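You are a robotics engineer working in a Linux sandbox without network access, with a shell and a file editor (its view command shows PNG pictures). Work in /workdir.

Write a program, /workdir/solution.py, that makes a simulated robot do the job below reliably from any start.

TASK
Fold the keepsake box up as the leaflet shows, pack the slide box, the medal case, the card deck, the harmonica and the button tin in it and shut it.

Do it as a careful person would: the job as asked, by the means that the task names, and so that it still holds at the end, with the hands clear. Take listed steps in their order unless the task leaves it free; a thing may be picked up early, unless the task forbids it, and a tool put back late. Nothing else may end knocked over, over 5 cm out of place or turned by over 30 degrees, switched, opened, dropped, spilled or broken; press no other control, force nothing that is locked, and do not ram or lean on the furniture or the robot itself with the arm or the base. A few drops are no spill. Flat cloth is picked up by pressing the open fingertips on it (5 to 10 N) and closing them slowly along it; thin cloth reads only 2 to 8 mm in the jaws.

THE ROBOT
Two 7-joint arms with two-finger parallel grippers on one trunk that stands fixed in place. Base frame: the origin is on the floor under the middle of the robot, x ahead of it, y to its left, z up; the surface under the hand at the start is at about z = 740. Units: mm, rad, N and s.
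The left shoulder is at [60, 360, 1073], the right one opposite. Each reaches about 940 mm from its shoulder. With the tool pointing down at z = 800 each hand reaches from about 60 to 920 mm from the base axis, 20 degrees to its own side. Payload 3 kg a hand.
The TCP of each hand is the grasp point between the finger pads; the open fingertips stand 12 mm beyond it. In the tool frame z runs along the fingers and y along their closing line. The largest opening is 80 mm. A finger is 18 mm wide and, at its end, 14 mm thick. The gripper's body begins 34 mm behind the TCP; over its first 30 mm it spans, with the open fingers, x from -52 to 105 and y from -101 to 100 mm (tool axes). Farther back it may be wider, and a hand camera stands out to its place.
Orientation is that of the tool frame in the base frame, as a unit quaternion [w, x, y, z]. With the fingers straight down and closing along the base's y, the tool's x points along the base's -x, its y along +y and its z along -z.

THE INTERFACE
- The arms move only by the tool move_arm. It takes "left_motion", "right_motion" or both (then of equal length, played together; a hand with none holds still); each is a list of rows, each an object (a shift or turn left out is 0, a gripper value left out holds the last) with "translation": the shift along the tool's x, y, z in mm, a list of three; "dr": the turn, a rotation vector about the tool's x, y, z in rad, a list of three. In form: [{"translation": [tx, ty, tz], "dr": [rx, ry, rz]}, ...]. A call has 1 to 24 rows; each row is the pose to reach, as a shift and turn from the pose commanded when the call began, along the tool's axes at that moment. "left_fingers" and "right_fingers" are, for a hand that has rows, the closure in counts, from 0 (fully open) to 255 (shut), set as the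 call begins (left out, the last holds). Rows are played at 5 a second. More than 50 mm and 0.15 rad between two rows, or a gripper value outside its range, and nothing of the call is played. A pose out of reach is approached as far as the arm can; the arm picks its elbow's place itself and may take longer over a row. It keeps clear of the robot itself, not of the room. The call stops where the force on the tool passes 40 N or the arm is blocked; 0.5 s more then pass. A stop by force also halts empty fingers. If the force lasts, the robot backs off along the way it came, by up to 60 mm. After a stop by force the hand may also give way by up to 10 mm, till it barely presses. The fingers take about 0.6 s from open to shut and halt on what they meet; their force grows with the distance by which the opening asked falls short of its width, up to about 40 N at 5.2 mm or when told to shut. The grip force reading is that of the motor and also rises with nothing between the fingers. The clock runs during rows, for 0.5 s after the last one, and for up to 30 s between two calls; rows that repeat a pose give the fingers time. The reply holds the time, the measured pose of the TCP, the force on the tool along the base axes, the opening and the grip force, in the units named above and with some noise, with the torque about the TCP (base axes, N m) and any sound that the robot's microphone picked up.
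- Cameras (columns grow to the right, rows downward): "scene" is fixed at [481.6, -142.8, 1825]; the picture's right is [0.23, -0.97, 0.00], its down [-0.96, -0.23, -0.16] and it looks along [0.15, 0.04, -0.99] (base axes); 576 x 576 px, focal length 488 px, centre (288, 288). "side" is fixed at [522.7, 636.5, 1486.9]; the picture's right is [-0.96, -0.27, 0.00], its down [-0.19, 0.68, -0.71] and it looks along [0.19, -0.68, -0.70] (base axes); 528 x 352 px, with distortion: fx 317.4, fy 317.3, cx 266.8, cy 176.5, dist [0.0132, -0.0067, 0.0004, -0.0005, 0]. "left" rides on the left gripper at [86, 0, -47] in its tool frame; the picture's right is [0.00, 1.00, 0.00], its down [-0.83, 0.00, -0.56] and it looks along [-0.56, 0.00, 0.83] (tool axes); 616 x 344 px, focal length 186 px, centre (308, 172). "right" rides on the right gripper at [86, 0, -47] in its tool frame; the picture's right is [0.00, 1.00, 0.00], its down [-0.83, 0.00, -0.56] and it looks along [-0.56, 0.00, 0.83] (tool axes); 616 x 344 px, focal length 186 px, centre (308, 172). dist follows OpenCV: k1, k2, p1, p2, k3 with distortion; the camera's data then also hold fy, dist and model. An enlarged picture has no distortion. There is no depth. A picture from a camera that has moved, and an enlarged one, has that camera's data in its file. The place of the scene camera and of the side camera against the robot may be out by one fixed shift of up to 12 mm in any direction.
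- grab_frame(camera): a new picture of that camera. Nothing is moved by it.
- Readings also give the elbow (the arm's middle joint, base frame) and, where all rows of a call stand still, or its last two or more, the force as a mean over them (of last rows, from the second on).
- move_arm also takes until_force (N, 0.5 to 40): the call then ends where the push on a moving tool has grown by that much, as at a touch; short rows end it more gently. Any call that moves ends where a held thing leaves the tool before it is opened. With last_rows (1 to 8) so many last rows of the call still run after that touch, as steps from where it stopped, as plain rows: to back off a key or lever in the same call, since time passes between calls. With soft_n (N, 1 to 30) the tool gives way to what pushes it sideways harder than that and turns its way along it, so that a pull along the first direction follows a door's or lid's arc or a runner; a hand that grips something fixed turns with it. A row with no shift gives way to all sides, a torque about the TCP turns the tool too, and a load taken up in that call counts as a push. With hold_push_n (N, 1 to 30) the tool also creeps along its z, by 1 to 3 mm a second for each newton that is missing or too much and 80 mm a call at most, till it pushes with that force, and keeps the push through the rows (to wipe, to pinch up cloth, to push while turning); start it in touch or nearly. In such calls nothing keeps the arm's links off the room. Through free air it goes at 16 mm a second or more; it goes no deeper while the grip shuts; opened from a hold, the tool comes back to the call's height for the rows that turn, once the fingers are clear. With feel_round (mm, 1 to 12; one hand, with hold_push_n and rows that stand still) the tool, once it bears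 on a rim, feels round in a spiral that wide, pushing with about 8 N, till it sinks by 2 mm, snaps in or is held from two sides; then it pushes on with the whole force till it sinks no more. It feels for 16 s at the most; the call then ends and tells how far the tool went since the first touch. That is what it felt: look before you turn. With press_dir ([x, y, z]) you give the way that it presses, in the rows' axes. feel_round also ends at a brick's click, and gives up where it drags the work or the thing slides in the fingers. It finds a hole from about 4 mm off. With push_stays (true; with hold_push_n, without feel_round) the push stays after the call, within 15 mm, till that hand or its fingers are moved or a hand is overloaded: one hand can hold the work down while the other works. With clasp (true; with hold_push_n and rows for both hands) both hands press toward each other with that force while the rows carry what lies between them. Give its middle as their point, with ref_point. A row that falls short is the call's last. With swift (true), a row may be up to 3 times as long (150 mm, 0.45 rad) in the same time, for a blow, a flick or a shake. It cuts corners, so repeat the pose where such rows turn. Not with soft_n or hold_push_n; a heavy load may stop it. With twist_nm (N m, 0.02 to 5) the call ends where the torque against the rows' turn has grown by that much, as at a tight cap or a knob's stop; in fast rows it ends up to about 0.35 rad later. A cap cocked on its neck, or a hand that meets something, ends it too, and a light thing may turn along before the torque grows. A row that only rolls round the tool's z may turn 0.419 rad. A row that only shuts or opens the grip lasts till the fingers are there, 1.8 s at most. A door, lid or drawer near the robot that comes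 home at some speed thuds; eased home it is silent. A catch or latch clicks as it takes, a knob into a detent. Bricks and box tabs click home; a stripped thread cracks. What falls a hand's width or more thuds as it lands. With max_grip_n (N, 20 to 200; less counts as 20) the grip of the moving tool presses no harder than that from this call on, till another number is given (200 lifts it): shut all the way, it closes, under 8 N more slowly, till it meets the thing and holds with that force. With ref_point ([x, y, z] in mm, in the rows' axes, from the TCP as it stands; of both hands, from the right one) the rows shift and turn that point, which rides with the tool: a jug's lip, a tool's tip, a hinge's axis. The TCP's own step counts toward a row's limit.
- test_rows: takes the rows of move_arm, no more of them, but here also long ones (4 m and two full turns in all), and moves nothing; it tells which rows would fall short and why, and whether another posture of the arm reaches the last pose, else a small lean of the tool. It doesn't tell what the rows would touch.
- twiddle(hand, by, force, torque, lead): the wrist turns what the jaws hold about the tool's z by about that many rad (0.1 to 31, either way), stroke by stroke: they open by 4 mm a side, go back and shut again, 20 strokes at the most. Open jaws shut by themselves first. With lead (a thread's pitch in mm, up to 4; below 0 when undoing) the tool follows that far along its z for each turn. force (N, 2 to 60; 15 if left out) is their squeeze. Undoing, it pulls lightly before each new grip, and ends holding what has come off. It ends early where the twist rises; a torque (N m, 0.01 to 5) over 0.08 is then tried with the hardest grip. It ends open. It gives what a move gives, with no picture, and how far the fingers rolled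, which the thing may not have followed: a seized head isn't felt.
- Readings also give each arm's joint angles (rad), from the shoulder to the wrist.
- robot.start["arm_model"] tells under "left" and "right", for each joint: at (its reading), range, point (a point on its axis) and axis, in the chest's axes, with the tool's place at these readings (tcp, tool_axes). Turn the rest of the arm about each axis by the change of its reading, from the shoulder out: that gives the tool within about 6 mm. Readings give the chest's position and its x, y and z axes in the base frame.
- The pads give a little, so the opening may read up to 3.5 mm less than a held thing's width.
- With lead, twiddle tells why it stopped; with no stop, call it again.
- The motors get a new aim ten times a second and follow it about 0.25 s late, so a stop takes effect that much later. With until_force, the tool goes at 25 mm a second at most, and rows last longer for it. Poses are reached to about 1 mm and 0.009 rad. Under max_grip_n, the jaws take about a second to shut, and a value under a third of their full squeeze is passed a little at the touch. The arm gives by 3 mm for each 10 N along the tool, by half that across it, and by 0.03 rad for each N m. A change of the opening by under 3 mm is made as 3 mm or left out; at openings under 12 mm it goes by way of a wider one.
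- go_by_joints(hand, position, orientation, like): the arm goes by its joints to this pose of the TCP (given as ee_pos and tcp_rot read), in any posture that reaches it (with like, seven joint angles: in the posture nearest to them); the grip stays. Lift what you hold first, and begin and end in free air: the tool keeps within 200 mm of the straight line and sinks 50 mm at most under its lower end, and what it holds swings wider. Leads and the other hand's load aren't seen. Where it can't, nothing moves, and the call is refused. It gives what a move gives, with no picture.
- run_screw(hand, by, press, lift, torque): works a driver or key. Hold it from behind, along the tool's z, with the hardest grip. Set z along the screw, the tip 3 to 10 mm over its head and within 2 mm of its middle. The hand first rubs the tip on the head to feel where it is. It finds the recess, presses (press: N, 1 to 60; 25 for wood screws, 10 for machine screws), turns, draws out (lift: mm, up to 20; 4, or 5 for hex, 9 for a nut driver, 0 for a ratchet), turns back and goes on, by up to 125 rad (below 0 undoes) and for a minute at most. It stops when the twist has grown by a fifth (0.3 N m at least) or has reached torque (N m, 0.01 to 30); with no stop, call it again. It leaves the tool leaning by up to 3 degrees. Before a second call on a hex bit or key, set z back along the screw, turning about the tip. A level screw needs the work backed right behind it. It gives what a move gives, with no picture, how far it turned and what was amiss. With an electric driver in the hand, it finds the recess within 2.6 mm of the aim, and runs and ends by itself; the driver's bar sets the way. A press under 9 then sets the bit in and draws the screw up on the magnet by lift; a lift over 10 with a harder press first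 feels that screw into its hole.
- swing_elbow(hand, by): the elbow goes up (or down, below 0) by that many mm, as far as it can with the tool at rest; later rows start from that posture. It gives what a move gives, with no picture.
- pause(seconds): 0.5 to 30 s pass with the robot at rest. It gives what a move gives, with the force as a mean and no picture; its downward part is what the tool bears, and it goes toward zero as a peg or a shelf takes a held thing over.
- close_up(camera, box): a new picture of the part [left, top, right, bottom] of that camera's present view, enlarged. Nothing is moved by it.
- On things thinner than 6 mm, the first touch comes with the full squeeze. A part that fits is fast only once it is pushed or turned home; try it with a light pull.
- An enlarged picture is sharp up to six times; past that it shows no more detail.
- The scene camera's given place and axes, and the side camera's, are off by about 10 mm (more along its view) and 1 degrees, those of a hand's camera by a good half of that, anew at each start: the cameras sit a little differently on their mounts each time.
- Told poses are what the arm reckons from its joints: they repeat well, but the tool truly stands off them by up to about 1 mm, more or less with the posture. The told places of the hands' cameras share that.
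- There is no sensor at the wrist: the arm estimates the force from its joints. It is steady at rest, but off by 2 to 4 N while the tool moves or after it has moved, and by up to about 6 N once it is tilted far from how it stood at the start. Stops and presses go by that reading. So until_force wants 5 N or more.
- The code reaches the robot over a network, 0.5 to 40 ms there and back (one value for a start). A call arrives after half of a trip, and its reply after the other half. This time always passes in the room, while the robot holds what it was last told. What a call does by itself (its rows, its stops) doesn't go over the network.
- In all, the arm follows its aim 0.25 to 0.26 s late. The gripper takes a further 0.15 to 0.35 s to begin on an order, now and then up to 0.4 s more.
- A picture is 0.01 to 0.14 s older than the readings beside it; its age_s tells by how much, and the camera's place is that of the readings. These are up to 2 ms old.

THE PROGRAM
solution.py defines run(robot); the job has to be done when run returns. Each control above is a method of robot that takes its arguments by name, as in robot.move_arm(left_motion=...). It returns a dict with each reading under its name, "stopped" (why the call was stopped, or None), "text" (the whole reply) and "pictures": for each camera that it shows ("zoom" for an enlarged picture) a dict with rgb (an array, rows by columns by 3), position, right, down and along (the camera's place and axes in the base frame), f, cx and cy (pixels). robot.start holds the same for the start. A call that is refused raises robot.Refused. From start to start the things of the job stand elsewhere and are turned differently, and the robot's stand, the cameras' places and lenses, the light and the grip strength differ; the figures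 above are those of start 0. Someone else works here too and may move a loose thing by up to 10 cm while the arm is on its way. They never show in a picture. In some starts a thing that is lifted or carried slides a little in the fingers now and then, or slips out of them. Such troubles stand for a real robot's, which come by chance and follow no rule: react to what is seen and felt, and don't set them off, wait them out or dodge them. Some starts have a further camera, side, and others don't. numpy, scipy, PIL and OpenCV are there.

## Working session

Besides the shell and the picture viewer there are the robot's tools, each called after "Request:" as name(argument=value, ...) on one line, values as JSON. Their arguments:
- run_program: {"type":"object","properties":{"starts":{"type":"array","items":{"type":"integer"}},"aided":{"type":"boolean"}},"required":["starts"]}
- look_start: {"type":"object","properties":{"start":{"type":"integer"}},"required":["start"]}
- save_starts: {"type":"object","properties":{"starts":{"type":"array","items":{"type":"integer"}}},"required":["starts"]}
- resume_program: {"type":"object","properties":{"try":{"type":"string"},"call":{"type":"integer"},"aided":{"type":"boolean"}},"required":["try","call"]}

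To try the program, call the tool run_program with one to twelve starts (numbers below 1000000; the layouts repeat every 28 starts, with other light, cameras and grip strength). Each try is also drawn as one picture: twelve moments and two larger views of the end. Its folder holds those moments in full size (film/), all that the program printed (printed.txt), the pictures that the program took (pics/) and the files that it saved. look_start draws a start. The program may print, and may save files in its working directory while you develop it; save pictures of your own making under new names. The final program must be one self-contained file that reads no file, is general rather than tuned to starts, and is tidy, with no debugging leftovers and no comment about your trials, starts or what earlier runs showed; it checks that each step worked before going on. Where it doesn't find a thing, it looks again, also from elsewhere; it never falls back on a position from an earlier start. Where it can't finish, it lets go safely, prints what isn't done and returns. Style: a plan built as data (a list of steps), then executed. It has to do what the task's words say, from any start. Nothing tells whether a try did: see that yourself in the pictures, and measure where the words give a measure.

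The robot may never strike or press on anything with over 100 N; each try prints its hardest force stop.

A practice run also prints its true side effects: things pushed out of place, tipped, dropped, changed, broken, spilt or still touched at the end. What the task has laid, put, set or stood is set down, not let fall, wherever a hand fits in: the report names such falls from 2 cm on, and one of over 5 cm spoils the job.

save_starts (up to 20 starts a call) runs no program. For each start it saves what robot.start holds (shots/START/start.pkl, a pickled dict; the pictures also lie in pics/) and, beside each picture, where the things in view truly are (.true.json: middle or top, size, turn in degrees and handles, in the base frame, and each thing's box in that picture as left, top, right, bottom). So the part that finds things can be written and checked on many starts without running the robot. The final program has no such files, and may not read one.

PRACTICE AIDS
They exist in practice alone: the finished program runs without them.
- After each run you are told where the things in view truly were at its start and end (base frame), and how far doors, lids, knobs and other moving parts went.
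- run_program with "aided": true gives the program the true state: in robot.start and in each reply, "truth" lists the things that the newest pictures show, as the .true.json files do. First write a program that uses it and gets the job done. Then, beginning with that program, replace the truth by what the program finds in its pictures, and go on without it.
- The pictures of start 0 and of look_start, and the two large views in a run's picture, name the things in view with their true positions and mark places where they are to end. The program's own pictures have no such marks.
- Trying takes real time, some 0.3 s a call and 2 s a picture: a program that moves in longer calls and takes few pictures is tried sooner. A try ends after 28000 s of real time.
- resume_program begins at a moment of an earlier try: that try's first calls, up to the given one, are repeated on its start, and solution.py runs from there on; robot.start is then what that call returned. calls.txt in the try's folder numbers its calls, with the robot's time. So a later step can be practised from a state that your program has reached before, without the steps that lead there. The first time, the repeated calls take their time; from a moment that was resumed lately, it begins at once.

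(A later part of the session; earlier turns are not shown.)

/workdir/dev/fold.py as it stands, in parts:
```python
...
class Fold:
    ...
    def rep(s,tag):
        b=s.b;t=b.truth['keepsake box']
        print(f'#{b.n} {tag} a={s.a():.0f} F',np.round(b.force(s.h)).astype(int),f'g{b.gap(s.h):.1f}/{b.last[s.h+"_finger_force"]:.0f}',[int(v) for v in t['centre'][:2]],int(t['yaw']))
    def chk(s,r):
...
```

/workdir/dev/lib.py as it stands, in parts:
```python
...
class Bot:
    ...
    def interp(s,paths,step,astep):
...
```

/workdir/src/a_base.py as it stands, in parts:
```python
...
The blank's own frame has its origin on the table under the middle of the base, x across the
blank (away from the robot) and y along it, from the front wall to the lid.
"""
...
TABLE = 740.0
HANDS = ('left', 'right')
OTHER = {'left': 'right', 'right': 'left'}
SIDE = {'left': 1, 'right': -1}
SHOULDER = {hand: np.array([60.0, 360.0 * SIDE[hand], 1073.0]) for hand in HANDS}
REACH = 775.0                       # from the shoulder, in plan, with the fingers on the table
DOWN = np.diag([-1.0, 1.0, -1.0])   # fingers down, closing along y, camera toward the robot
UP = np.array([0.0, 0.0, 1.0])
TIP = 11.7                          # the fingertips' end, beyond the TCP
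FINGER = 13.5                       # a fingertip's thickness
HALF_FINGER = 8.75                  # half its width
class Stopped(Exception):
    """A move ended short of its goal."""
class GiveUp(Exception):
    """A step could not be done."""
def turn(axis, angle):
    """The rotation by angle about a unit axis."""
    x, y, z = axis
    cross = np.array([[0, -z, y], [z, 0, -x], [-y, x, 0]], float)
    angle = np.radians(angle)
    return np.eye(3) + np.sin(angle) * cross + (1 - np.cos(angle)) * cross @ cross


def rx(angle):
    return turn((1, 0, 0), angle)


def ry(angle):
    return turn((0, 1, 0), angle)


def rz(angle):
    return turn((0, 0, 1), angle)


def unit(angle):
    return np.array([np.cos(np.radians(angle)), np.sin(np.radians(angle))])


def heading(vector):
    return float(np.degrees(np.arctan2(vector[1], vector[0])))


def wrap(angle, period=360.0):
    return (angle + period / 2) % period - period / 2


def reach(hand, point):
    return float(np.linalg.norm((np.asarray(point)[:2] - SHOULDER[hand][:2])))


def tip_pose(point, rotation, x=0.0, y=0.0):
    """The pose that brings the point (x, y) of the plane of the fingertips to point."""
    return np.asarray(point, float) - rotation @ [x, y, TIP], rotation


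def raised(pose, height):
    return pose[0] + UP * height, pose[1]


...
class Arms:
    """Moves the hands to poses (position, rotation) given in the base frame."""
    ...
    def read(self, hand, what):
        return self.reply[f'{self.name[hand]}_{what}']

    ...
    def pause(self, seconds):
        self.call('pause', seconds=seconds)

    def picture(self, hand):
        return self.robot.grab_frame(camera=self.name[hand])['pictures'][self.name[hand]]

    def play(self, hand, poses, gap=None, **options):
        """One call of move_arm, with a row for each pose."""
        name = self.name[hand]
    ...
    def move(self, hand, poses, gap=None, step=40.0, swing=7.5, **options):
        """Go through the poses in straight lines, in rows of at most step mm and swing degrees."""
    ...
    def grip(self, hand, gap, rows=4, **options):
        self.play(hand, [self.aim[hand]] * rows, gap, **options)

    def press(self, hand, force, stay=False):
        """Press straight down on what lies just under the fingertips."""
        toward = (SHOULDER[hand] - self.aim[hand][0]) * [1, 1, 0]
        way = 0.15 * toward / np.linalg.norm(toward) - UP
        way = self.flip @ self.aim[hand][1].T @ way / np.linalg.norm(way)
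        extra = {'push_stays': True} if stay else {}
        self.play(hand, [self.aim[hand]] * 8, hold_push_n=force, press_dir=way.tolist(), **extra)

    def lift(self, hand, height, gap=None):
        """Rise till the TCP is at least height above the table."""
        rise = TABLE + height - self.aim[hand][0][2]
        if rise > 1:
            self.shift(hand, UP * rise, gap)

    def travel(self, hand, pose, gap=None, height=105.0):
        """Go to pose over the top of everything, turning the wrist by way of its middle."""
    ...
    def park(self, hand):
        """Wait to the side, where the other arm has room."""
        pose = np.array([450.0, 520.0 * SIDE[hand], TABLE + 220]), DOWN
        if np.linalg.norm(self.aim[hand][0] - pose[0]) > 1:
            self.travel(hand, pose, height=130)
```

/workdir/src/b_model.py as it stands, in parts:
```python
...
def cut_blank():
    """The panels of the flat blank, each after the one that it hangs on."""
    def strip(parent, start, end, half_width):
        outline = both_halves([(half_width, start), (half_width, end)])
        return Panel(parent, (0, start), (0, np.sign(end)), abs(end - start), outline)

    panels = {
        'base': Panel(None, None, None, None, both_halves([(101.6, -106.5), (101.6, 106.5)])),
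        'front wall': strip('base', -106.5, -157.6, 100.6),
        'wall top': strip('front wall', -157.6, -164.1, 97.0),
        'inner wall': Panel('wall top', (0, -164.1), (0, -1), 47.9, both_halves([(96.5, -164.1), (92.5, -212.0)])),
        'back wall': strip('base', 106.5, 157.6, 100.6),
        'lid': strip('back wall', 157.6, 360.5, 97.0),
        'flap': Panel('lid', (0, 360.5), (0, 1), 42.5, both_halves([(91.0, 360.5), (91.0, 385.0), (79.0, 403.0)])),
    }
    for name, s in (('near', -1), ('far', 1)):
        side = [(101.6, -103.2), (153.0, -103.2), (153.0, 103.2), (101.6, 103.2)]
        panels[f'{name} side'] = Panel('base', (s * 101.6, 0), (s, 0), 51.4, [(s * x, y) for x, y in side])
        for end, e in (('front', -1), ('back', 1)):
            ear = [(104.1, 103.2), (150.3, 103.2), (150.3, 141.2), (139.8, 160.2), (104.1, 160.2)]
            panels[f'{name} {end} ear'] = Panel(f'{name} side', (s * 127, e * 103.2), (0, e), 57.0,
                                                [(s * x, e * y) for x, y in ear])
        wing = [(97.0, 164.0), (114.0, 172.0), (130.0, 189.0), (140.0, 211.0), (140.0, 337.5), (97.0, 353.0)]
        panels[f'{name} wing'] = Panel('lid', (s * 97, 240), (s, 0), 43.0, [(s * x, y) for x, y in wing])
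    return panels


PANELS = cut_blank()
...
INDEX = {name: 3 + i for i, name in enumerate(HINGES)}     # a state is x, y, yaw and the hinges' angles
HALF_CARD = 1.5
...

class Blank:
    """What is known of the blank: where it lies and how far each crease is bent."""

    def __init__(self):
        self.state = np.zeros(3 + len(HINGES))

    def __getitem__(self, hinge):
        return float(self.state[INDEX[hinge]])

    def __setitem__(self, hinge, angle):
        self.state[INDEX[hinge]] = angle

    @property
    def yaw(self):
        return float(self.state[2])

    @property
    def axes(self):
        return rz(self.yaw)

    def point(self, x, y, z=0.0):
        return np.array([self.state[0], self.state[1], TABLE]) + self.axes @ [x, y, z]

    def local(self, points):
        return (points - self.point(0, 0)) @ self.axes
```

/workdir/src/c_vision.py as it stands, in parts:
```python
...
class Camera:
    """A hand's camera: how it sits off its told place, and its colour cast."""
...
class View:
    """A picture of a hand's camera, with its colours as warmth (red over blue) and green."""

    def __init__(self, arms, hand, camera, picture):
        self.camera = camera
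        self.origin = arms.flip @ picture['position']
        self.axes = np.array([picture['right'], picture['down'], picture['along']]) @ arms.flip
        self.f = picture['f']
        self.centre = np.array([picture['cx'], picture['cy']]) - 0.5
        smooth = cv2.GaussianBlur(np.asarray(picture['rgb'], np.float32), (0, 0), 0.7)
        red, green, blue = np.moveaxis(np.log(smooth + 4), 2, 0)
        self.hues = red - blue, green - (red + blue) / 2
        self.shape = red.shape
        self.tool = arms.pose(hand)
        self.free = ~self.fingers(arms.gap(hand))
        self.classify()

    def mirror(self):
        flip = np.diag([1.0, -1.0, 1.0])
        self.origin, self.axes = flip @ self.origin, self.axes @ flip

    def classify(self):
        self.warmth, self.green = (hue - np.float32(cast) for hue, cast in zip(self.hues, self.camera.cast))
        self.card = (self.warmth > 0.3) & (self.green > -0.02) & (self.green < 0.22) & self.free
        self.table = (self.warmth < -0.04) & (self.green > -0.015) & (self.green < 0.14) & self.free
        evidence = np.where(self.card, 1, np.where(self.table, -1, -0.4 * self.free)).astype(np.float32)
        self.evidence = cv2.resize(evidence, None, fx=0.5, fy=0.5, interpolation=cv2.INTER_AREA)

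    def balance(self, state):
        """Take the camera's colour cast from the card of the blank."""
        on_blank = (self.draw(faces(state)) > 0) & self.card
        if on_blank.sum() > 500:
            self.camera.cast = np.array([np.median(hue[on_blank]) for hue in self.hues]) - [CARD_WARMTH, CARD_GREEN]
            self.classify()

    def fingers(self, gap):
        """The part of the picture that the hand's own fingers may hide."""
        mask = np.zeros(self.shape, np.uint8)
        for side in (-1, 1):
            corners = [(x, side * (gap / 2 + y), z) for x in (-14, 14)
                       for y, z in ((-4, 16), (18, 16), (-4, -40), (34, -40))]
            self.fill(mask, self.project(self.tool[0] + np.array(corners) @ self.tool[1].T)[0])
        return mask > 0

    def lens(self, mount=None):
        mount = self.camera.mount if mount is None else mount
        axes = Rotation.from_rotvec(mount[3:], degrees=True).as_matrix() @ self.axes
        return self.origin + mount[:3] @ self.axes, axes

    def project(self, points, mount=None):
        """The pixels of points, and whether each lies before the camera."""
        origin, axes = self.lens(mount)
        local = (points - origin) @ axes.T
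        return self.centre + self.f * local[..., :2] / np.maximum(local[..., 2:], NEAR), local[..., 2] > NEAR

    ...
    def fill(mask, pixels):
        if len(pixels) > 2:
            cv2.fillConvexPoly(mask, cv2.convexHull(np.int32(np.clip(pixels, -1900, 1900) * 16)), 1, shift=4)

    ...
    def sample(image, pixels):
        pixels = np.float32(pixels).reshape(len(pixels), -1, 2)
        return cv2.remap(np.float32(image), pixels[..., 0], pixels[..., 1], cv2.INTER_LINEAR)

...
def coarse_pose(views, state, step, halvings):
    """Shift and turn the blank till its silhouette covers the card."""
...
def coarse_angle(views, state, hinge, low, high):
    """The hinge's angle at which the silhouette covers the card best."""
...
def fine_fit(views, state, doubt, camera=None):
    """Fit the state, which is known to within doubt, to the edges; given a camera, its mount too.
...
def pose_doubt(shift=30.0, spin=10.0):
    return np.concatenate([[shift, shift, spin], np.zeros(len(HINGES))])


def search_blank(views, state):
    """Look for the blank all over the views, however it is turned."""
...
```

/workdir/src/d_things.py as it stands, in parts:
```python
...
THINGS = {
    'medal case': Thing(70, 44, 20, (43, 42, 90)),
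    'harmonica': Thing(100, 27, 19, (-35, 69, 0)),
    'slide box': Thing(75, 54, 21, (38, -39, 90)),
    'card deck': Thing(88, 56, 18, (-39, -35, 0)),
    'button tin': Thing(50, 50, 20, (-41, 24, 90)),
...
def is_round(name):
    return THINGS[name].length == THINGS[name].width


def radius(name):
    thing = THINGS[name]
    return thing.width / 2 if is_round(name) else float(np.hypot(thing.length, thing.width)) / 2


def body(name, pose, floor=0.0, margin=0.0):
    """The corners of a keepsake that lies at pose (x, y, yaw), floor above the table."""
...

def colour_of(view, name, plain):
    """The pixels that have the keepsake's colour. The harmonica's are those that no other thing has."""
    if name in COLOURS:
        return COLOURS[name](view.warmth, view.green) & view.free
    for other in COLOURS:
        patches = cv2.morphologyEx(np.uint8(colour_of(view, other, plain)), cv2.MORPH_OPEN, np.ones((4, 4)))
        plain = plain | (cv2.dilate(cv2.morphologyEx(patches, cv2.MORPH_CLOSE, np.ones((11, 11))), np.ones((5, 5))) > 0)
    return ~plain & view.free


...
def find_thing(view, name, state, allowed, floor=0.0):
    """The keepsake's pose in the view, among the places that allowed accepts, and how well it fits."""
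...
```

```bash
cd /workdir/src; python3 - <<'E'
s=open('a_base.py').read()
s=s.replace('''    def picture(self, hand):
        return self.robot''','''    def picture(self, hand):
        """A picture from the hand at rest in free air."""
        self.pause(0.5)
        self.aim[hand] = self.pose(hand)
        return self.robot''')
a=s.index('    def press(self'); b=s.index('    def lift(self')
s=s[:a]+'''    def touch(self, hand, pose, force=7):
        """Go slowly to pose; True if the hand met something on the way."""
        try:
            self.move(hand, [pose], step=5, until_force=force)
        except Stopped:
            return True
        return False

    def inward(self, hand):
        way = (SHOULDER[hand] - self.aim[hand][0]) * [1, 1, 0]
        return way / np.linalg.norm(way)

    def trim(self, hand, wanted, limit):
        """The shift that brings the force on the tool toward wanted, given how the arm yields."""
        shift = (self.force(hand) - wanted) * [0.13, 0.13, 0.3]
        shift -= 0.22 * shift[2] * self.inward(hand)
        return shift * min(1.0, limit / (np.linalg.norm(shift) + 1e-9))

    def bear(self, hand, wanted, limit=3.5, steps=12):
        """Sink in small steps till the force on the tool is as wanted."""
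        for _ in range(steps):
            if self.force(hand)[2] > wanted[2] - 2:
                return
            self.shift(hand, self.trim(hand, wanted, limit))

    def keep_pressing(self, hand, force):
        """Press down on what lies just under the fingertips, till the hand is moved again."""
        way = 0.15 * self.inward(hand) - UP
        way = self.flip @ self.aim[hand][1].T @ way / np.linalg.norm(way)
        self.play(hand, [self.aim[hand]] * 8, hold_push_n=force, press_dir=way.tolist(), push_stays=True)

    def rise(self, hand, height, gap=None):
        """Go straight up out of a contact."""
        self.shift(hand, UP * height, gap)
        self.aim[hand] = self.pose(hand)

'''+s[b:]
s=s.replace("- pose[0]) > 1:","- pose[0]) > 5:")
open('a_base.py','w').write(s)
s=open('c_vision.py').read()
a=s.index('    def mirror(self)'); b=s.index('    def classify')
s=s[:a]+s[b:]
s=s.replace('''    def __init__(self, arms, hand, camera, picture):
        self.camera = camera
''','''    def __init__(self, picture, camera, flip, tool, gap, load=()):
        self.camera = camera
''').replace('arms.flip','flip').replace('''        self.tool = arms.pose(hand)
        self.free = ~self.fingers(arms.gap(hand))
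''','''        self.free = ~self.hidden(tool, gap, load)
''')
a=s.index('    def fingers(self'); b=s.index('    def lens')
s=s[:a]+'''    def hidden(self, tool, gap, load):
        """The part of the picture that the hand's own fingers, and its load, may hide."""
        parts = [[(x, side * (gap / 2 + y), z) for x in (-14, 14) for y, z in ((-4, 16), (18, 16), (-4, -40), (34, -40))]
                 for side in (-1, 1)]
        mask = np.zeros(self.shape, np.uint8)
        for corners in parts + [load]:
            self.fill(mask, self.project(tool[0] + np.reshape(corners, (-1, 3)) @ tool[1].T)[0])
        return mask > 0

'''+s[b:]
open('c_vision.py','w').write(s)
E
cat > e_pinch.py <<'E'
# ------------------------------------------------------------ raising a panel with one hand

SET = 0.587     # a crease springs back to this share of the angle that it was held at


class Crease:
    """Where a panel's crease lies, and the poses of a hand that closes across it."""

    def __init__(self, blank, name, hand):
        panel = PANELS[name]
        hinge, self.length, self.angle = panel.hinge, panel.length, blank[name]
        if name == 'inner wall':
            hinge, self.length, self.angle = (0, -161), 51.0, self.angle + blank['wall top']
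        self.origin = blank.point(*hinge)
        self.out = blank.axes @ [*panel.out, 0]
        self.level = blank.axes @ rz(-90 * SIDE[hand] if panel.out[0] else 0) @ DOWN
        self.outer = np.sign(self.level[:, 1] @ self.out)

    def point(self, out, height):
        return self.origin + self.out * out + UP * height

    def pose(self, heel, gap, tilt):
        """The pose with the inner fingertip's far corner at heel, and the outer one raised by tilt."""
        rotation = turn(np.cross(self.out, UP), tilt) @ self.level
        return tip_pose(heel, rotation, y=-self.outer * (gap / 2 + FINGER))

    def above(self, out, height):
        return tip_pose(self.point(out, height), self.level)

    def pinch_for(self, angle, inside, most_tilt):
        """The gap and tilt at which the outer finger holds the panel at angle."""
        along, normal = unit(angle), unit(angle - 90)
        hinge = np.array([inside, -HALF_CARD]) + HALF_CARD * normal
        contact = hinge + (self.length - 6) * along
        width = np.sqrt(contact @ contact - 17.5 ** 2)
        tilt = heading(contact) - heading((width, 17.5))
        if tilt > most_tilt or angle > 90:
            tilt = most_tilt
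            pad = 17.5 if angle < 90 + tilt else 0.0
            width = (hinge @ normal - pad * unit(tilt + 90) @ normal) / (unit(tilt) @ normal)
        return float(np.clip(width - FINGER, 0, 80)), tilt + 1


class Pinch:
    """A hand astride a crease: the inner fingertip holds the blank down, the outer one lifts the panel."""

    def __init__(self, arms, hand, crease, gain):
        self.arms, self.hand, self.crease, self.gain = arms, hand, crease, gain
        self.heel = self.zero = self.tilt = self.width = self.asked = None

    @property
    def gap(self):
        return self.arms.gap(self.hand)

    @property
    def force(self):
        return self.arms.force(self.hand) - self.zero

    @property
    def squeeze(self):
        """The force between the outer pad and the panel's edge."""
        load = np.array([self.force @ self.crease.out, self.force[2]]) @ unit(self.tilt)
        return self.gain * (self.gap - self.asked) + load / 2

    def trim(self, press, pull, limit=2.5):
        return self.arms.trim(self.hand, self.zero + press * UP + pull * self.crease.out, limit)

    def put(self, tilt, width, ask=None, shift=0.0, rows=2, hold=0):
        """Tilt about the heel while the gap becomes width; ask is the gap to order."""
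        poses = [self.crease.pose(self.heel + shift * part, self.width + (width - self.width) * part,
                                  self.tilt + (tilt - self.tilt) * part) for part in np.arange(1, rows + 1) / rows]
        self.tilt, self.width, self.heel = tilt, width, self.heel + shift
        self.asked = self.asked if ask is None else ask
        self.arms.play(self.hand, poses + poses[-1:] * hold, ask)

    def land(self, inside, gap, tilt):
        self.heel, self.tilt, self.width, self.asked = self.crease.point(-inside, 8), tilt, gap, gap
        low = self.crease.pose(self.heel, gap, tilt)
        self.arms.move(self.hand, [raised(low, 45), raised(low, 12), low], gap)
        self.zero = self.arms.force(self.hand)
        self.put(tilt, gap, shift=-5.5 * UP)
        for _ in range(5):
            if self.force[2] > 3.5:
                break
            self.put(tilt, gap, shift=-1.5 * UP)

    def close(self, squeeze, shift):
        more = (squeeze - self.squeeze) / self.gain + self.gap - self.asked
        self.put(self.tilt, self.gap - 0.4, self.gap - max(3.1, more), shift, hold=1)

    def leave(self):
        self.arms.aim[self.hand] = self.arms.pose(self.hand)
        self.arms.shift(self.hand, 10 * UP)
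        self.arms.rise(self.hand, 55, gap=80)

    def climb(self, press=27, pull=2):
        """Squeeze the edge of a low panel with the outer pad and tilt the hand, so that friction lifts it."""
        length, angle = self.crease.length, self.crease.angle
        edge = length * unit(angle)[0] + HALF_CARD * unit(angle)[1]
        inside = min(88.5 - edge, 50)
        span = inside + edge - FINGER
        self.land(inside, min(80, span + 5), -1.6)
        self.put(self.tilt, span, span - 2.5, hold=2)
        for _ in range(4):
            if self.force[2] > press - 4:
                break
            self.put(self.tilt, self.gap, shift=self.trim(press, pull, 4))
        self.close(10, self.trim(press, pull))
        self.put(2, self.gap, shift=self.trim(press, pull), rows=3)
        inside = self.gap + FINGER - edge
        on_pad = np.clip(length * unit(angle)[1] - 3, -1, 16)

        def span_at(tilt):
            height = on_pad + HALF_CARD + inside * unit(tilt)[1]
            return inside * unit(tilt)[0] + np.sqrt(max(length ** 2 - height ** 2, 0))

        def lost(least):
            return self.squeeze < least and on_pad < 9

        for tilt in (5, 8, 11, 14, 17, 20, 22.5, 25, 27.5, 30):
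            slack = span_at(self.tilt) - span_at(tilt)
            wanted = np.interp(tilt, [6, 14, 24], [16, 13, 8] if on_pad < 7 else [12, 10, 6]) + 0.85 * self.gain * slack
            for _ in range(3):
                if self.squeeze > wanted - 2:
                    break
                self.close(wanted, self.trim(press, pull))
                if not lost(3.5):
                    break
            if lost(2.5) or self.gap < 36:
                break
            self.put(tilt, self.gap - slack, shift=self.trim(press, pull), rows=3)
            if lost(2.5):
                break
        if not lost(2.5):
            self.arms.pause(4)
        self.put(self.tilt, self.gap, self.gap + 6, self.trim(press - 8, 0), rows=3)

    def sweep(self, goal, press=16):
        """Hook the outer finger under a raised panel and close the hand till the panel is at goal."""
        length, angle = self.crease.length, self.crease.angle
        inside, most_tilt = length + 10, 22
        if length * unit(angle)[0] > 32 or goal < 126:
            inside, most_tilt, goal = min(50, 86 - length * unit(angle)[0]), 30, min(goal, 124)
        gap, tilt = self.crease.pinch_for(angle, inside, most_tilt)
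        self.land(inside, min(80, gap + 10), max(tilt - 4, -1))
        self.put(self.tilt, self.width, shift=self.trim(press, 0, 4))
        for bent in np.linspace(angle, goal, int((goal - angle) / 12) + 2)[1:]:
            gap, tilt = self.crease.pinch_for(bent, inside, most_tilt)
            self.put(tilt, gap, gap + (press * unit(tilt)[1] / 2 - 4) / self.gain, self.trim(press, 1), rows=3)
        self.arms.pause(4)
        for share in (0.85, 0.7, 0.55):
            gap, _ = self.crease.pinch_for(goal * share, inside, most_tilt)
            self.put(self.tilt, gap + 3, gap + 5, self.trim(press - 5, 0), rows=3)
        return goal


E
cat > f_job.py <<'E'
# ----------------------------------------------------------------------------------- the job

GOOD_FIT = 0.6      # this share of the blank's silhouette has to fit the picture
GRID = np.stack(np.meshgrid(np.arange(380.0, 1000, 5), np.arange(-760.0, 760, 5), indexing='ij'), axis=-1)


class Bench:
    """Seeing what lies on the table, and moving it about."""

    def __init__(self, robot):
        self.arms = Arms(robot)
        self.cameras = {hand: Camera() for hand in HANDS}
        self.gain = {}                  # of each gripper, in N for each mm that it falls short
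        self.blank = Blank()
        self.work = Blank()             # where the blank is to lie while it is folded
        self.bare = np.zeros(GRID.shape[:2], bool)
        self.edge = None                # the x of the table's front edge
        self.places = {}                # of the keepsakes: x, y and yaw
        self.held = None                # the hand and the keepsake in it
        self.holder = None              # the hand that presses the blank down

    def view(self, hand):
        picture = self.arms.picture(hand)
        load = ()
        if self.held and self.held[0] == hand:
            load = (body(self.held[1], (0, 0, 0), -TABLE - 9 - TIP, 8) - [0, 0, 4]) * [1, 1, -1]
        return View(picture, self.cameras[hand], self.arms.flip, self.arms.pose(hand), self.arms.gap(hand), load)

    def overviews(self, x=500.0, y=250.0, height=320.0):
        for hand in HANDS:
            self.arms.travel(hand, (np.array([x, y * SIDE[hand], TABLE + height]), DOWN), gap=0)
        return [self.view(hand) for hand in HANDS]

    # ---- the blank

    def find_blank(self):
        for spot in ((500, 250, 320), (580, 300, 290), (450, 220, 340)):
            state, share = search_blank(self.overviews(*spot), self.blank.state)
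            if share > 0.2:
                break
        else:
            raise GiveUp('the blank is not to be seen')
        for hand in HANDS:
            self.gain[hand] = float(np.clip(self.arms.read(hand, 'finger_force'), 20, 45)) / 10.4
        if abs(state[2]) > 90 and not self.places:
            self.arms.mirror()
            self.cameras = {hand: self.cameras[OTHER[hand]] for hand in HANDS}
            self.gain = {hand: self.gain[OTHER[hand]] for hand in HANDS}
            state[1:3] = -state[1], wrap(180 - state[2])
        self.blank.state = state

    def tune_camera(self, hand):
        """Work out how the hand's camera really sits, from four looks at the flat blank."""
        camera = self.cameras[hand]
        for _ in range(3):
            self.arms.park(OTHER[hand])
            views = []
            for yaw, x, height in ((0, -20, 240), (75, 0, 150), (0, -50, 120), (-75, 0, 150)):
                spot = self.blank.point(x, 200 if hand == 'left' else 0, height)
                self.arms.travel(hand, (spot, rz(yaw) @ DOWN), gap=0)
                views.append(self.view(hand))
            state, _ = coarse_pose(views, self.blank.state, 16, 3)
            for view in views:
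                view.balance(state)
            for _ in range(3):
                state, share = fine_fit(views, state, pose_doubt(), camera)
            if share > 0.8:
                self.blank.state = state
                return
            camera.mount = np.zeros(6)
            self.find_blank()
        raise GiveUp(f'the pictures of the {hand} camera do not agree')

    def measure(self, views, spans=None):
        """Fit the blank to the views; spans gives the hinges that have moved, each with its possible range."""
        spans = spans or {}
        doubt = pose_doubt() + np.where(self.blank.state != 0, 2.0, 0.0)
        doubt[[INDEX[hinge] for hinge in spans]] = 12.0
        fits = []
        for step in (0, 8, 40):
            state = self.blank.state
            if step:
                state, _ = coarse_pose(views, state, step, 2 if step < 10 else 4)
            for hinge, span in spans.items():
                state = coarse_angle(views, state, hinge, *span)
            fits.append(fine_fit(views, state, doubt))
            if fits[-1][1] > 0.85:
                break
        state, share = max(fits, key=lambda fit: fit[1])
        if share > GOOD_FIT:
            self.blank.state = state
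        return share > GOOD_FIT

    def look(self, hand, poses, spans=None, gap=None):
        """Measure the blank from the poses that poses() gives for it, and end at the last of them."""
        for attempt in range(5):
            before = self.blank.state.copy()
            views = []
            for pose in poses():
                self.arms.travel(hand, pose, gap, height=80)
                views.append(self.view(hand))
            if self.measure(views, spans):
                change = abs(self.blank.state - before)
                if max(change[:2]) < 15 and change[2] < 4:
                    return
            else:
                self.look_again(hand, spans, attempt)
        raise GiveUp('the blank is lost from sight')

    def look_again(self, hand, spans, attempt):
        """Look for the blank from higher up."""
        spot = self.blank.point(-80, 160 if hand == 'left' else 0, 220 + 30 * attempt)
        self.arms.travel(hand, (spot, DOWN))
        views = [self.view(hand)]
        if not self.measure(views, spans):
            state, share = search_blank(views, self.blank.state)
            if share > 0.3:
                self.blank.state = state

    def hover(self, x, y, height, yaw=0.0):
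        """The pose with the fingertips at this point of the blank's frame, pointing down."""
        return tip_pose(self.blank.point(x, y, height), self.blank.axes @ rz(yaw) @ DOWN)

    def settle(self, leeway=12.0):
        """Slide the blank to its work place, under the open fingertips of the left hand."""
        arms, blank = self.arms, self.blank
        for _ in range(5):
            if max(np.linalg.norm(blank.point(0, y) - self.work.point(0, y)) for y in (-100, 250)) < leeway:
                return
            self.clear_way()
            arms.park('right')
            self.look('left', lambda: [self.hover(0, 250, 110)], gap=80)
            if any(self.in_the_way(name, place) for name, place in self.places.items()):
                continue
            arms.move('left', [self.hover(0, 250, 15), self.hover(0, 250, 6)])
            arms.bear('left', arms.force('left') + 16 * UP)
            spot = arms.aim['left'][0] + self.work.point(0, 250) - blank.point(0, 250)
            try:
                arms.move('left', [(spot, rz(self.work.yaw - blank.yaw) @ arms.aim['left'][1])], step=10, swing=2)
            finally:
                arms.rise('left', 30)
                blank.state[:3] = self.work.state[:3]
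            self.look('left', lambda: [self.hover(0, 220, 140)])
            leeway = max(leeway, 12.0)
        raise GiveUp('the blank cannot be brought into reach')

    def hold_down(self, hand, x, y, force=25):
        """Keep the blank down with the shut fingers of one hand."""
        yaw = -90 if hand == 'left' else 0
        self.look(hand, lambda: [self.hover(x, y, 115, yaw)], gap=0)
        self.arms.move(hand, [self.hover(x, y, 15, yaw), self.hover(x, y, 5, yaw)])
        self.holder = hand
        self.arms.keep_pressing(hand, force)

    def release(self):
        if self.holder:
            hand, self.holder = self.holder, None
            self.arms.rise(hand, 110)

    # ---- the keepsakes

    def survey(self):
        """Find the table's edge, its bare parts and the keepsakes, and choose the work place."""
        for spot in ((540, 300, 300), (650, 420, 260), (560, 220, 220)):
            views = self.overviews(*spot)
            for view in views:
                pixels, seen = view.project(np.insert(GRID, 2, TABLE, axis=-1))
                self.bare |= seen & (view.sample(view.table, pixels) > 0.9)
            self.edge = float(GRID[np.argmax(self.bare.sum(axis=1) > 30), 0, 0])
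            for name in THINGS:
                if name not in self.places:
                    self.sight(name, views, self.on_table)
            if len(self.places) == len(THINGS):
                self.work.state[:2] = max(600.0, self.edge + 112), -20.0
                return
        raise GiveUp('not found: ' + ', '.join(name for name in THINGS if name not in self.places))

    def on_table(self, point):
        return self.edge < point[0] < 1050 and abs(point[1]) < 720

    def floor_at(self, point):
        """How high over the table a keepsake lies there."""
        x, y, _ = self.blank.local(np.array([*point[:2], TABLE]))
        return 3.0 if abs(x) < 100 and -105 < y < 360 else 0.0

    def sight(self, name, views, allowed, floor=0.0):
        """Note where the views show the keepsake; False if they do not."""
        best = 0.0
        for view in views:
            pose, fit = find_thing(view, name, self.blank.state, allowed, floor)
            if fit > 0.4 and fit - np.linalg.norm(pose[:2] - view.origin[:2]) / 2000 > best:
                best = fit - np.linalg.norm(pose[:2] - view.origin[:2]) / 2000
                self.places[name] = pose
        return best > 0

    def seek(self, name):
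        """Look for a keepsake that is not where it was."""
        last = self.places[name]
        hand = self.hand_for(last)
        spots = [(last[0] - 60, last[1], 200), (540, 300 * SIDE[hand], 300), (*self.blank.point(-70, 0)[:2], 220),
                 (640, 420 * SIDE[hand], 260), (540, -150 * SIDE[hand], 300)]
        self.arms.park(OTHER[hand])
        for x, y, height in spots:
            self.arms.travel(hand, (self.within_reach(hand, (max(x, 450), y), TABLE + height), DOWN), gap=0)
            if self.sight(name, [self.view(hand)], self.on_table):
                return
        raise GiveUp(f'the {name} is lost from sight')

    @staticmethod
    def hand_for(point):
        return min(HANDS, key=lambda hand: reach(hand, point))

    @staticmethod
    def within_reach(hand, point, z, most=750.0):
        way = np.array(point[:2]) - SHOULDER[hand][:2]
        return np.append(SHOULDER[hand][:2] + way * min(1.0, most / np.linalg.norm(way)), z)

    def room_round(self, points, name):
        """The least distance from the points to any keepsake but the named one."""
        return min(np.linalg.norm(points[:, None] - footprint(other, place), axis=2).min()
                   for other, place in self.places.items() if other != name)

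    def in_the_way(self, name, place):
        """Whether the blank, on its way to the work place, or the hands there would meet the keepsake."""
        points = footprint(name, place)
        now, goal = self.blank.state[:3], self.work.state[:3]
        gaps = [distance_to_blank(points, now + (goal - now) * part) for part in np.linspace(0, 1, 9)]
        return gaps[-1] < 30 or min(gaps) < min(12, gaps[0] - 3)

    def spare_place(self, hand, name):
        """The nearest bare place for the keepsake that is out of the way."""
        cells = int(radius(name) + 15) // 5
        roomy = cv2.erode(np.uint8(self.bare), cv2.getStructuringElement(cv2.MORPH_ELLIPSE, (2 * cells + 1,) * 2))
        spots = GRID[::3, ::3][roomy[::3, ::3] > 0]
        for spot in spots[np.argsort(np.linalg.norm(spots - self.places[name][:2], axis=1))]:
            if not 380 < reach(hand, spot) < 740 or spot[1] * SIDE[hand] > 600:
                continue
            place = np.array([*spot, 0.0])
            points = footprint(name, place)
            if (distance_to_blank(points, self.work.state) > 50 and distance_to_blank(points, self.blank.state) > 35
                    and not self.in_the_way(name, place) and self.room_round(points, name) > 35):
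                return place
        raise GiveUp(f'there is no room to put the {name} aside')

    def clear_way(self):
        """Put aside the keepsakes that lie where the blank is to be folded."""
        for name in THINGS:
            for _ in range(4):
                if not self.in_the_way(name, self.places[name]):
                    break
                hand = self.approach(name)
                place = self.spare_place(hand, name)
                if self.take(hand, name):
                    self.put_down(hand, name, place, clearance=28)

    def grasp_pose(self, hand, name, place, floor):
        yaw = wrap(place[2], 180)
        if is_round(name) and not floor:
            def room(yaw):
                fingers = place[:2] + np.outer([-42, 42], unit(yaw + 90))
                return min(self.room_round(fingers, name), 25) - abs(yaw) / 100
            yaw = max(range(-90, 91, 30), key=room)
        if abs(yaw) > 80:
            yaw = wrap(yaw + 90 * SIDE[hand], 180) - 90 * SIDE[hand]
        return tip_pose([place[0], place[1], TABLE + floor + 9], rz(yaw) @ DOWN)

    def approach(self, name):
        """Bring a hand over the keepsake, ready to take it, and return that hand."""
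        arms = self.arms
        for _ in range(8):
            place = self.places[name]
            hand, floor = self.hand_for(place), self.floor_at(place)
            arms.park(OTHER[hand])
            far = reach(hand, place) > REACH
            if far:
                pose = self.within_reach(hand, place, TABLE + 120), rz(heading(place - SHOULDER[hand])) @ DOWN
            else:
                pose = raised(self.grasp_pose(hand, name, place, floor), 90)
            arms.travel(hand, pose, gap=min(80, THINGS[name].width + 18))
            if not self.sight(name, [self.view(hand)], lambda spot: np.linalg.norm(spot - place[:2]) < 130, floor):
                self.seek(name)
            elif far and reach(hand, self.places[name]) > REACH:
                self.draw_near(hand, name)
            elif not far:
                change = self.places[name] - place
                if np.linalg.norm(change[:2]) < 15 and abs(wrap(change[2], 180)) < 10:
                    return hand
        raise GiveUp(f'the {name} cannot be reached')

    def draw_near(self, hand, name):
        """Slide a keepsake into reach with a fingertip on its top."""
        arms, place = self.arms, self.places[name]
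        distance, bearing = reach(hand, place), heading(place - SHOULDER[hand])

        def goal(swerve):
            ways = place[:2] - np.outer(np.arange(5, 260, 5), unit(bearing + swerve))
            path = ways[:np.argmax([reach(hand, way) < REACH - 25 for way in ways]) + 1]
            room = min(self.room_round(path, name), distance_to_blank(path, self.blank.state) + 30)
            return min(room, radius(name) + 30) - abs(swerve) / 10, path[-1]

        end = max((goal(swerve) for swerve in range(-45, 46, 15)), key=lambda option: option[0])[1]
        rotation = rz(bearing) @ ry(-np.clip((distance - 770) / 3.3, 8, 35)) @ DOWN
        pose = tip_pose([*place[:2], TABLE + THINGS[name].height], rotation, x=HALF_FINGER)
        arms.move(hand, [(pose[0] + 80 * UP + 30 * arms.inward(hand), rotation), raised(pose, 15), raised(pose, 3)], gap=0)
        arms.bear(hand, arms.force(hand) + 12 * UP, steps=5)
        arms.shift(hand, np.append(end - place[:2], 0), step=8)
        arms.rise(hand, 60)
        self.places[name] = np.append(end, place[2])

    def holds(self, hand, name):
        return abs(self.arms.gap(hand) - THINGS[name].width + 1) < 5

    def take(self, hand, name):
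        """Grip the keepsake that the hand hovers over; False if that failed."""
        arms, place = self.arms, self.places[name]
        pose = self.grasp_pose(hand, name, place, self.floor_at(place))
        if abs(wrap(heading(pose[1][:, 0]) - heading(arms.aim[hand][1][:, 0]))) > 90:
            pose = pose[0], rz(180) @ pose[1]
        arms.move(hand, [raised(pose, 50), raised(pose, 22)])
        if not arms.touch(hand, pose, 9):
            arms.grip(hand, 0, rows=6, max_grip_n=20)
            if self.holds(hand, name):
                self.held = hand, name
                return True
            arms.grip(hand, min(80, arms.gap(hand) + 15), max_grip_n=200)
        arms.rise(hand, 70)
        return False

    def lower(self, hand, name, pose):
        """Set the held keepsake down at pose and let go; False if it came to rest on something else."""
        arms = self.arms
        arms.touch(hand, raised(pose, -1), 7)
        if arms.pose(hand)[0][2] > pose[0][2] + 8:
            arms.shift(hand, 20 * UP)
            return False
        arms.grip(hand, arms.gap(hand) + 7.5, max_grip_n=200)
        self.held = None
        arms.move(hand, [raised(pose, 25), raised(pose, 100)], step=25)
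        return True

    def put_down(self, hand, name, place, clearance):
        """Carry the held keepsake to a place on the table."""
        pose = self.grasp_pose(hand, name, place, 0.0)
        self.arms.travel(hand, raised(pose, clearance), height=clearance + 9 + TIP)
        if not self.holds(hand, name):
            self.held = None
            self.seek(name)
        elif self.lower(hand, name, pose):
            self.places[name] = place
            if not self.sight(name, [self.view(hand)], lambda spot: np.linalg.norm(spot - place[:2]) < 100):
                self.seek(name)
        else:
            raise Stopped(f'the {name} does not come down on the table')


E
python3 - <<'E'
s=open('/workdir/src/d_things.py').read()
s=s.replace('''def colour_of(''','''def footprint(name, pose):
    """Points all over the part of the table that a keepsake covers."""
    thing = THINGS[name]
    grid = np.array([(x, y) for x in np.linspace(-0.5, 0.5, 7) for y in np.linspace(-0.5, 0.5, 5)])
    if is_round(name):
        grid /= np.maximum(1, 2 * np.linalg.norm(grid, axis=1, keepdims=True))
    return grid * [thing.length, thing.width] @ rz(pose[2])[:2, :2].T + pose[:2]


def colour_of(''',1)
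open('/workdir/src/d_things.py','w').write(s)
s=open('/workdir/src/b_model.py').read()
s=s.replace('''class Blank:''','''def distance_to_blank(points, pose):
    """The least distance, in plan, from the points to a flat blank at pose."""
    local = (points - pose[:2]) @ rz(pose[2])[:2, :2]
    return min(np.linalg.norm(np.maximum(abs(local - middle) - half, 0), axis=1).min()
               for middle, half in (((0, 0), (153, 160)), ((0, 257), (140, 93)), ((0, 93.5), (97, 309.5))))


class Blank:''',1)
open('/workdir/src/b_model.py','w').write(s)
E
cat > g_fold.py <<'E'
def along_front(angle):
    """The direction, as (y, z), of a front panel that has been raised by angle."""
    return unit(180 - angle)


class Job(Bench):
    """The steps of the leaflet, and the packing."""

    def raise_panel(self, hand, name, aim, least):
        """Fold a panel up till it stays at about aim, and at least at least."""
        spans = {name: (-4, 124)}
        if name.endswith('side'):
            spans.update({name.replace('side', end + ' ear'): (-48, 4) for end in ('front', 'back')})

        def poses():
            crease = Crease(self.blank, name, hand)
            return [crease.above(-170, 82), crease.above(-5, 72)]

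        goal, swept = aim / SET, None
        for _ in range(14):
            self.arms.park(OTHER[hand])
            self.look(hand, poses, spans, gap=80)
            crease = Crease(self.blank, name, hand)
            if crease.angle > least:
                return
            if swept == goal:
                goal = min(goal + (aim - crease.angle) / SET, 178)
            before = self.blank.state[:3].copy()
            self.settle(leeway=25 if reach(hand, crease.origin) < REACH - 15 else 12)
            if (self.blank.state[:3] != before).any():
                swept = None
                continue
            pinch = Pinch(self.arms, hand, crease, self.gain[hand])
            try:
                swept = pinch.sweep(goal) if crease.length * unit(crease.angle)[1] > 20.5 else pinch.climb()
            except Stopped:
                swept = None
            pinch.leave()
        raise GiveUp(f'the {name} does not stay up')

    def crease_sides(self):
        """Press both side walls far over, so that they stay upright."""
        self.settle(leeway=25)
        self.hold_down('left', 0, 240)
        for name in ('far side', 'near side'):
            def poses():
                crease = Crease(self.blank, name, 'right')
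                return [crease.above(-150, 90), crease.above(0, 85)]

            spans = {name: (40, 124), **{name.replace('side', end + ' ear'): (-56, 4) for end in ('front', 'back')}}
            self.look('right', poses, spans, gap=0)
            for goal in (160, 164, 168):
                if self.blank[name] < 90:
                    self.press_over('right', Crease(self.blank, name, 'right'), goal)
                    self.look('right', poses, spans)
            if self.blank[name] < 84:
                raise GiveUp(f'the {name} leans out')
        self.release()

    def press_over(self, hand, crease, goal, most=31):
        """Push a standing wall inward with shut fingers, then press on its edge till it is at goal."""
        arms = self.arms

        def pose(angle, radius, off=0.0):
            out, height = radius * unit(angle) + (HALF_CARD + off) * unit(angle - 90)
            return crease.pose(crease.point(out, HALF_CARD + height), 0, 0)

        start = pose(crease.angle, 43, 11)
        arms.move(hand, [raised(start, 45), start])
        zero = arms.force(hand)
        arms.move(hand, [pose(90, 43), pose(105, 43), pose(120, 46), pose(130, 52), pose(135, 56)], step=8)
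        for _ in range(14):
            height = arms.pose(hand)[0][2] - TIP - TABLE - 2.8
            angle = 180 - np.degrees(np.arcsin(np.clip(height / crease.length, 0, 1)))
            if angle > goal:
                break
            shift = arms.trim(hand, zero + most * UP, 3.5)
            lead = (crease.point(crease.length * unit(angle + 3)[0] + FINGER - 5, 0) - arms.pose(hand)[0]) @ crease.out
            arms.move(hand, [(arms.aim[hand][0] + shift + (np.clip(lead, -3, 3) - shift @ crease.out) * crease.out,
                              crease.level)] * 3)
        arms.pause(4)
        arms.move(hand, [pose(back, 50) for back in (140, 125, 110, 95, 80)], step=6)
        arms.rise(hand, 45)

    def fold_ears(self, end, aim):
        """Swing the two ears of one end in, while the other hand keeps the blank down."""
        hand, sign = ('left', 1) if end == 'back' else ('right', -1)
        self.settle(leeway=20)
        self.arms.park(hand)
        self.hold_down(OTHER[hand], 0, -135 if end == 'back' else 220)
        for side, across in (('far', 1), ('near', -1)):
            name = f'{side} {end} ear'

            def pose(angle, off=0.0):
                rotation = self.blank.axes @ rx(-20 * sign) @ DOWN
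                along, normal = unit(angle - 90), unit(angle)
                spot = (42 if angle > 0 else 30) * along - (HALF_CARD + off) * normal
                spot[0] -= HALF_FINGER * np.clip(5 * normal[0], -1, 1)
                if angle < 0:
                    spot[0] = 57 * along[0] - HALF_CARD - HALF_FINGER - off
                point = self.blank.point(across * (101.6 - spot[0]), sign * (103.2 - spot[1]), 20)
                return tip_pose(point, rotation, y=-sign * FINGER)

            def poses():
                return [self.hover(across * 90, sign * 110, 110)]

            for attempt in range(4):
                self.look(hand, poses, {name: (-56, 100), f'{side} side': (70, 110)}, gap=0)
                if self.blank[name] > 45:
                    break
                if attempt == 3:
                    raise GiveUp(f'the {name} does not stay in')
                first = min(self.blank[name] - 6, -10)
                self.arms.move(hand, [raised(pose(first, 6), 60), pose(first, 6)])
                goal = aim / SET
                path = (first / 2, 1, 10, 20, 30, 45, 60, 75, 90, 105, 120, 135, goal)
                self.arms.move(hand, [pose(angle) for angle in path], step=7)
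                self.arms.pause(4)
                self.arms.move(hand, [pose(angle) for angle in (130, 110, 90, 75)], step=8)
                self.arms.rise(hand, 60)
                self.blank[name] = aim
            self.blank[name] = aim
        self.arms.park(hand)
        self.release()

    def look_at_front(self):
        spans = {'front wall': (-2, 94), 'inner wall': (0, 110)}
        self.look('right', lambda: [self.hover(0, -240, 100), self.hover(0, -140, 130)], spans, gap=50)

    def raise_front(self):
        """Lift the front wall, with the standing inner wall as its handle."""
        arms, blank = self.arms, self.blank
        self.settle(leeway=20)
        arms.park('right')
        self.hold_down('left', 0, 85, 28)
        for attempt in range(4):
            self.look_at_front()
            if blank['front wall'] > 30:
                return
            low = blank['front wall']
            slope = low + blank['wall top'] + blank['inner wall']

            def pose(angle, out=0.0):
                handle = slope + (102 - slope) * (angle - low) / (88 - low)
                y, z = [-106.5, HALF_CARD] + 57.6 * along_front(angle) + (30 + out) * along_front(handle)
                return blank.point(0, y, z), blank.axes @ rx(90 - handle) @ DOWN

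            arms.move('right', [raised(pose(low, 45), 30), pose(low, 45), pose(low)], gap=44)
            arms.grip('right', 0, rows=6, max_grip_n=20)
            if 1 < arms.gap('right') < 6:
                arms.move('right', [pose(angle) for angle in np.linspace(low, 88, 8)], step=4)
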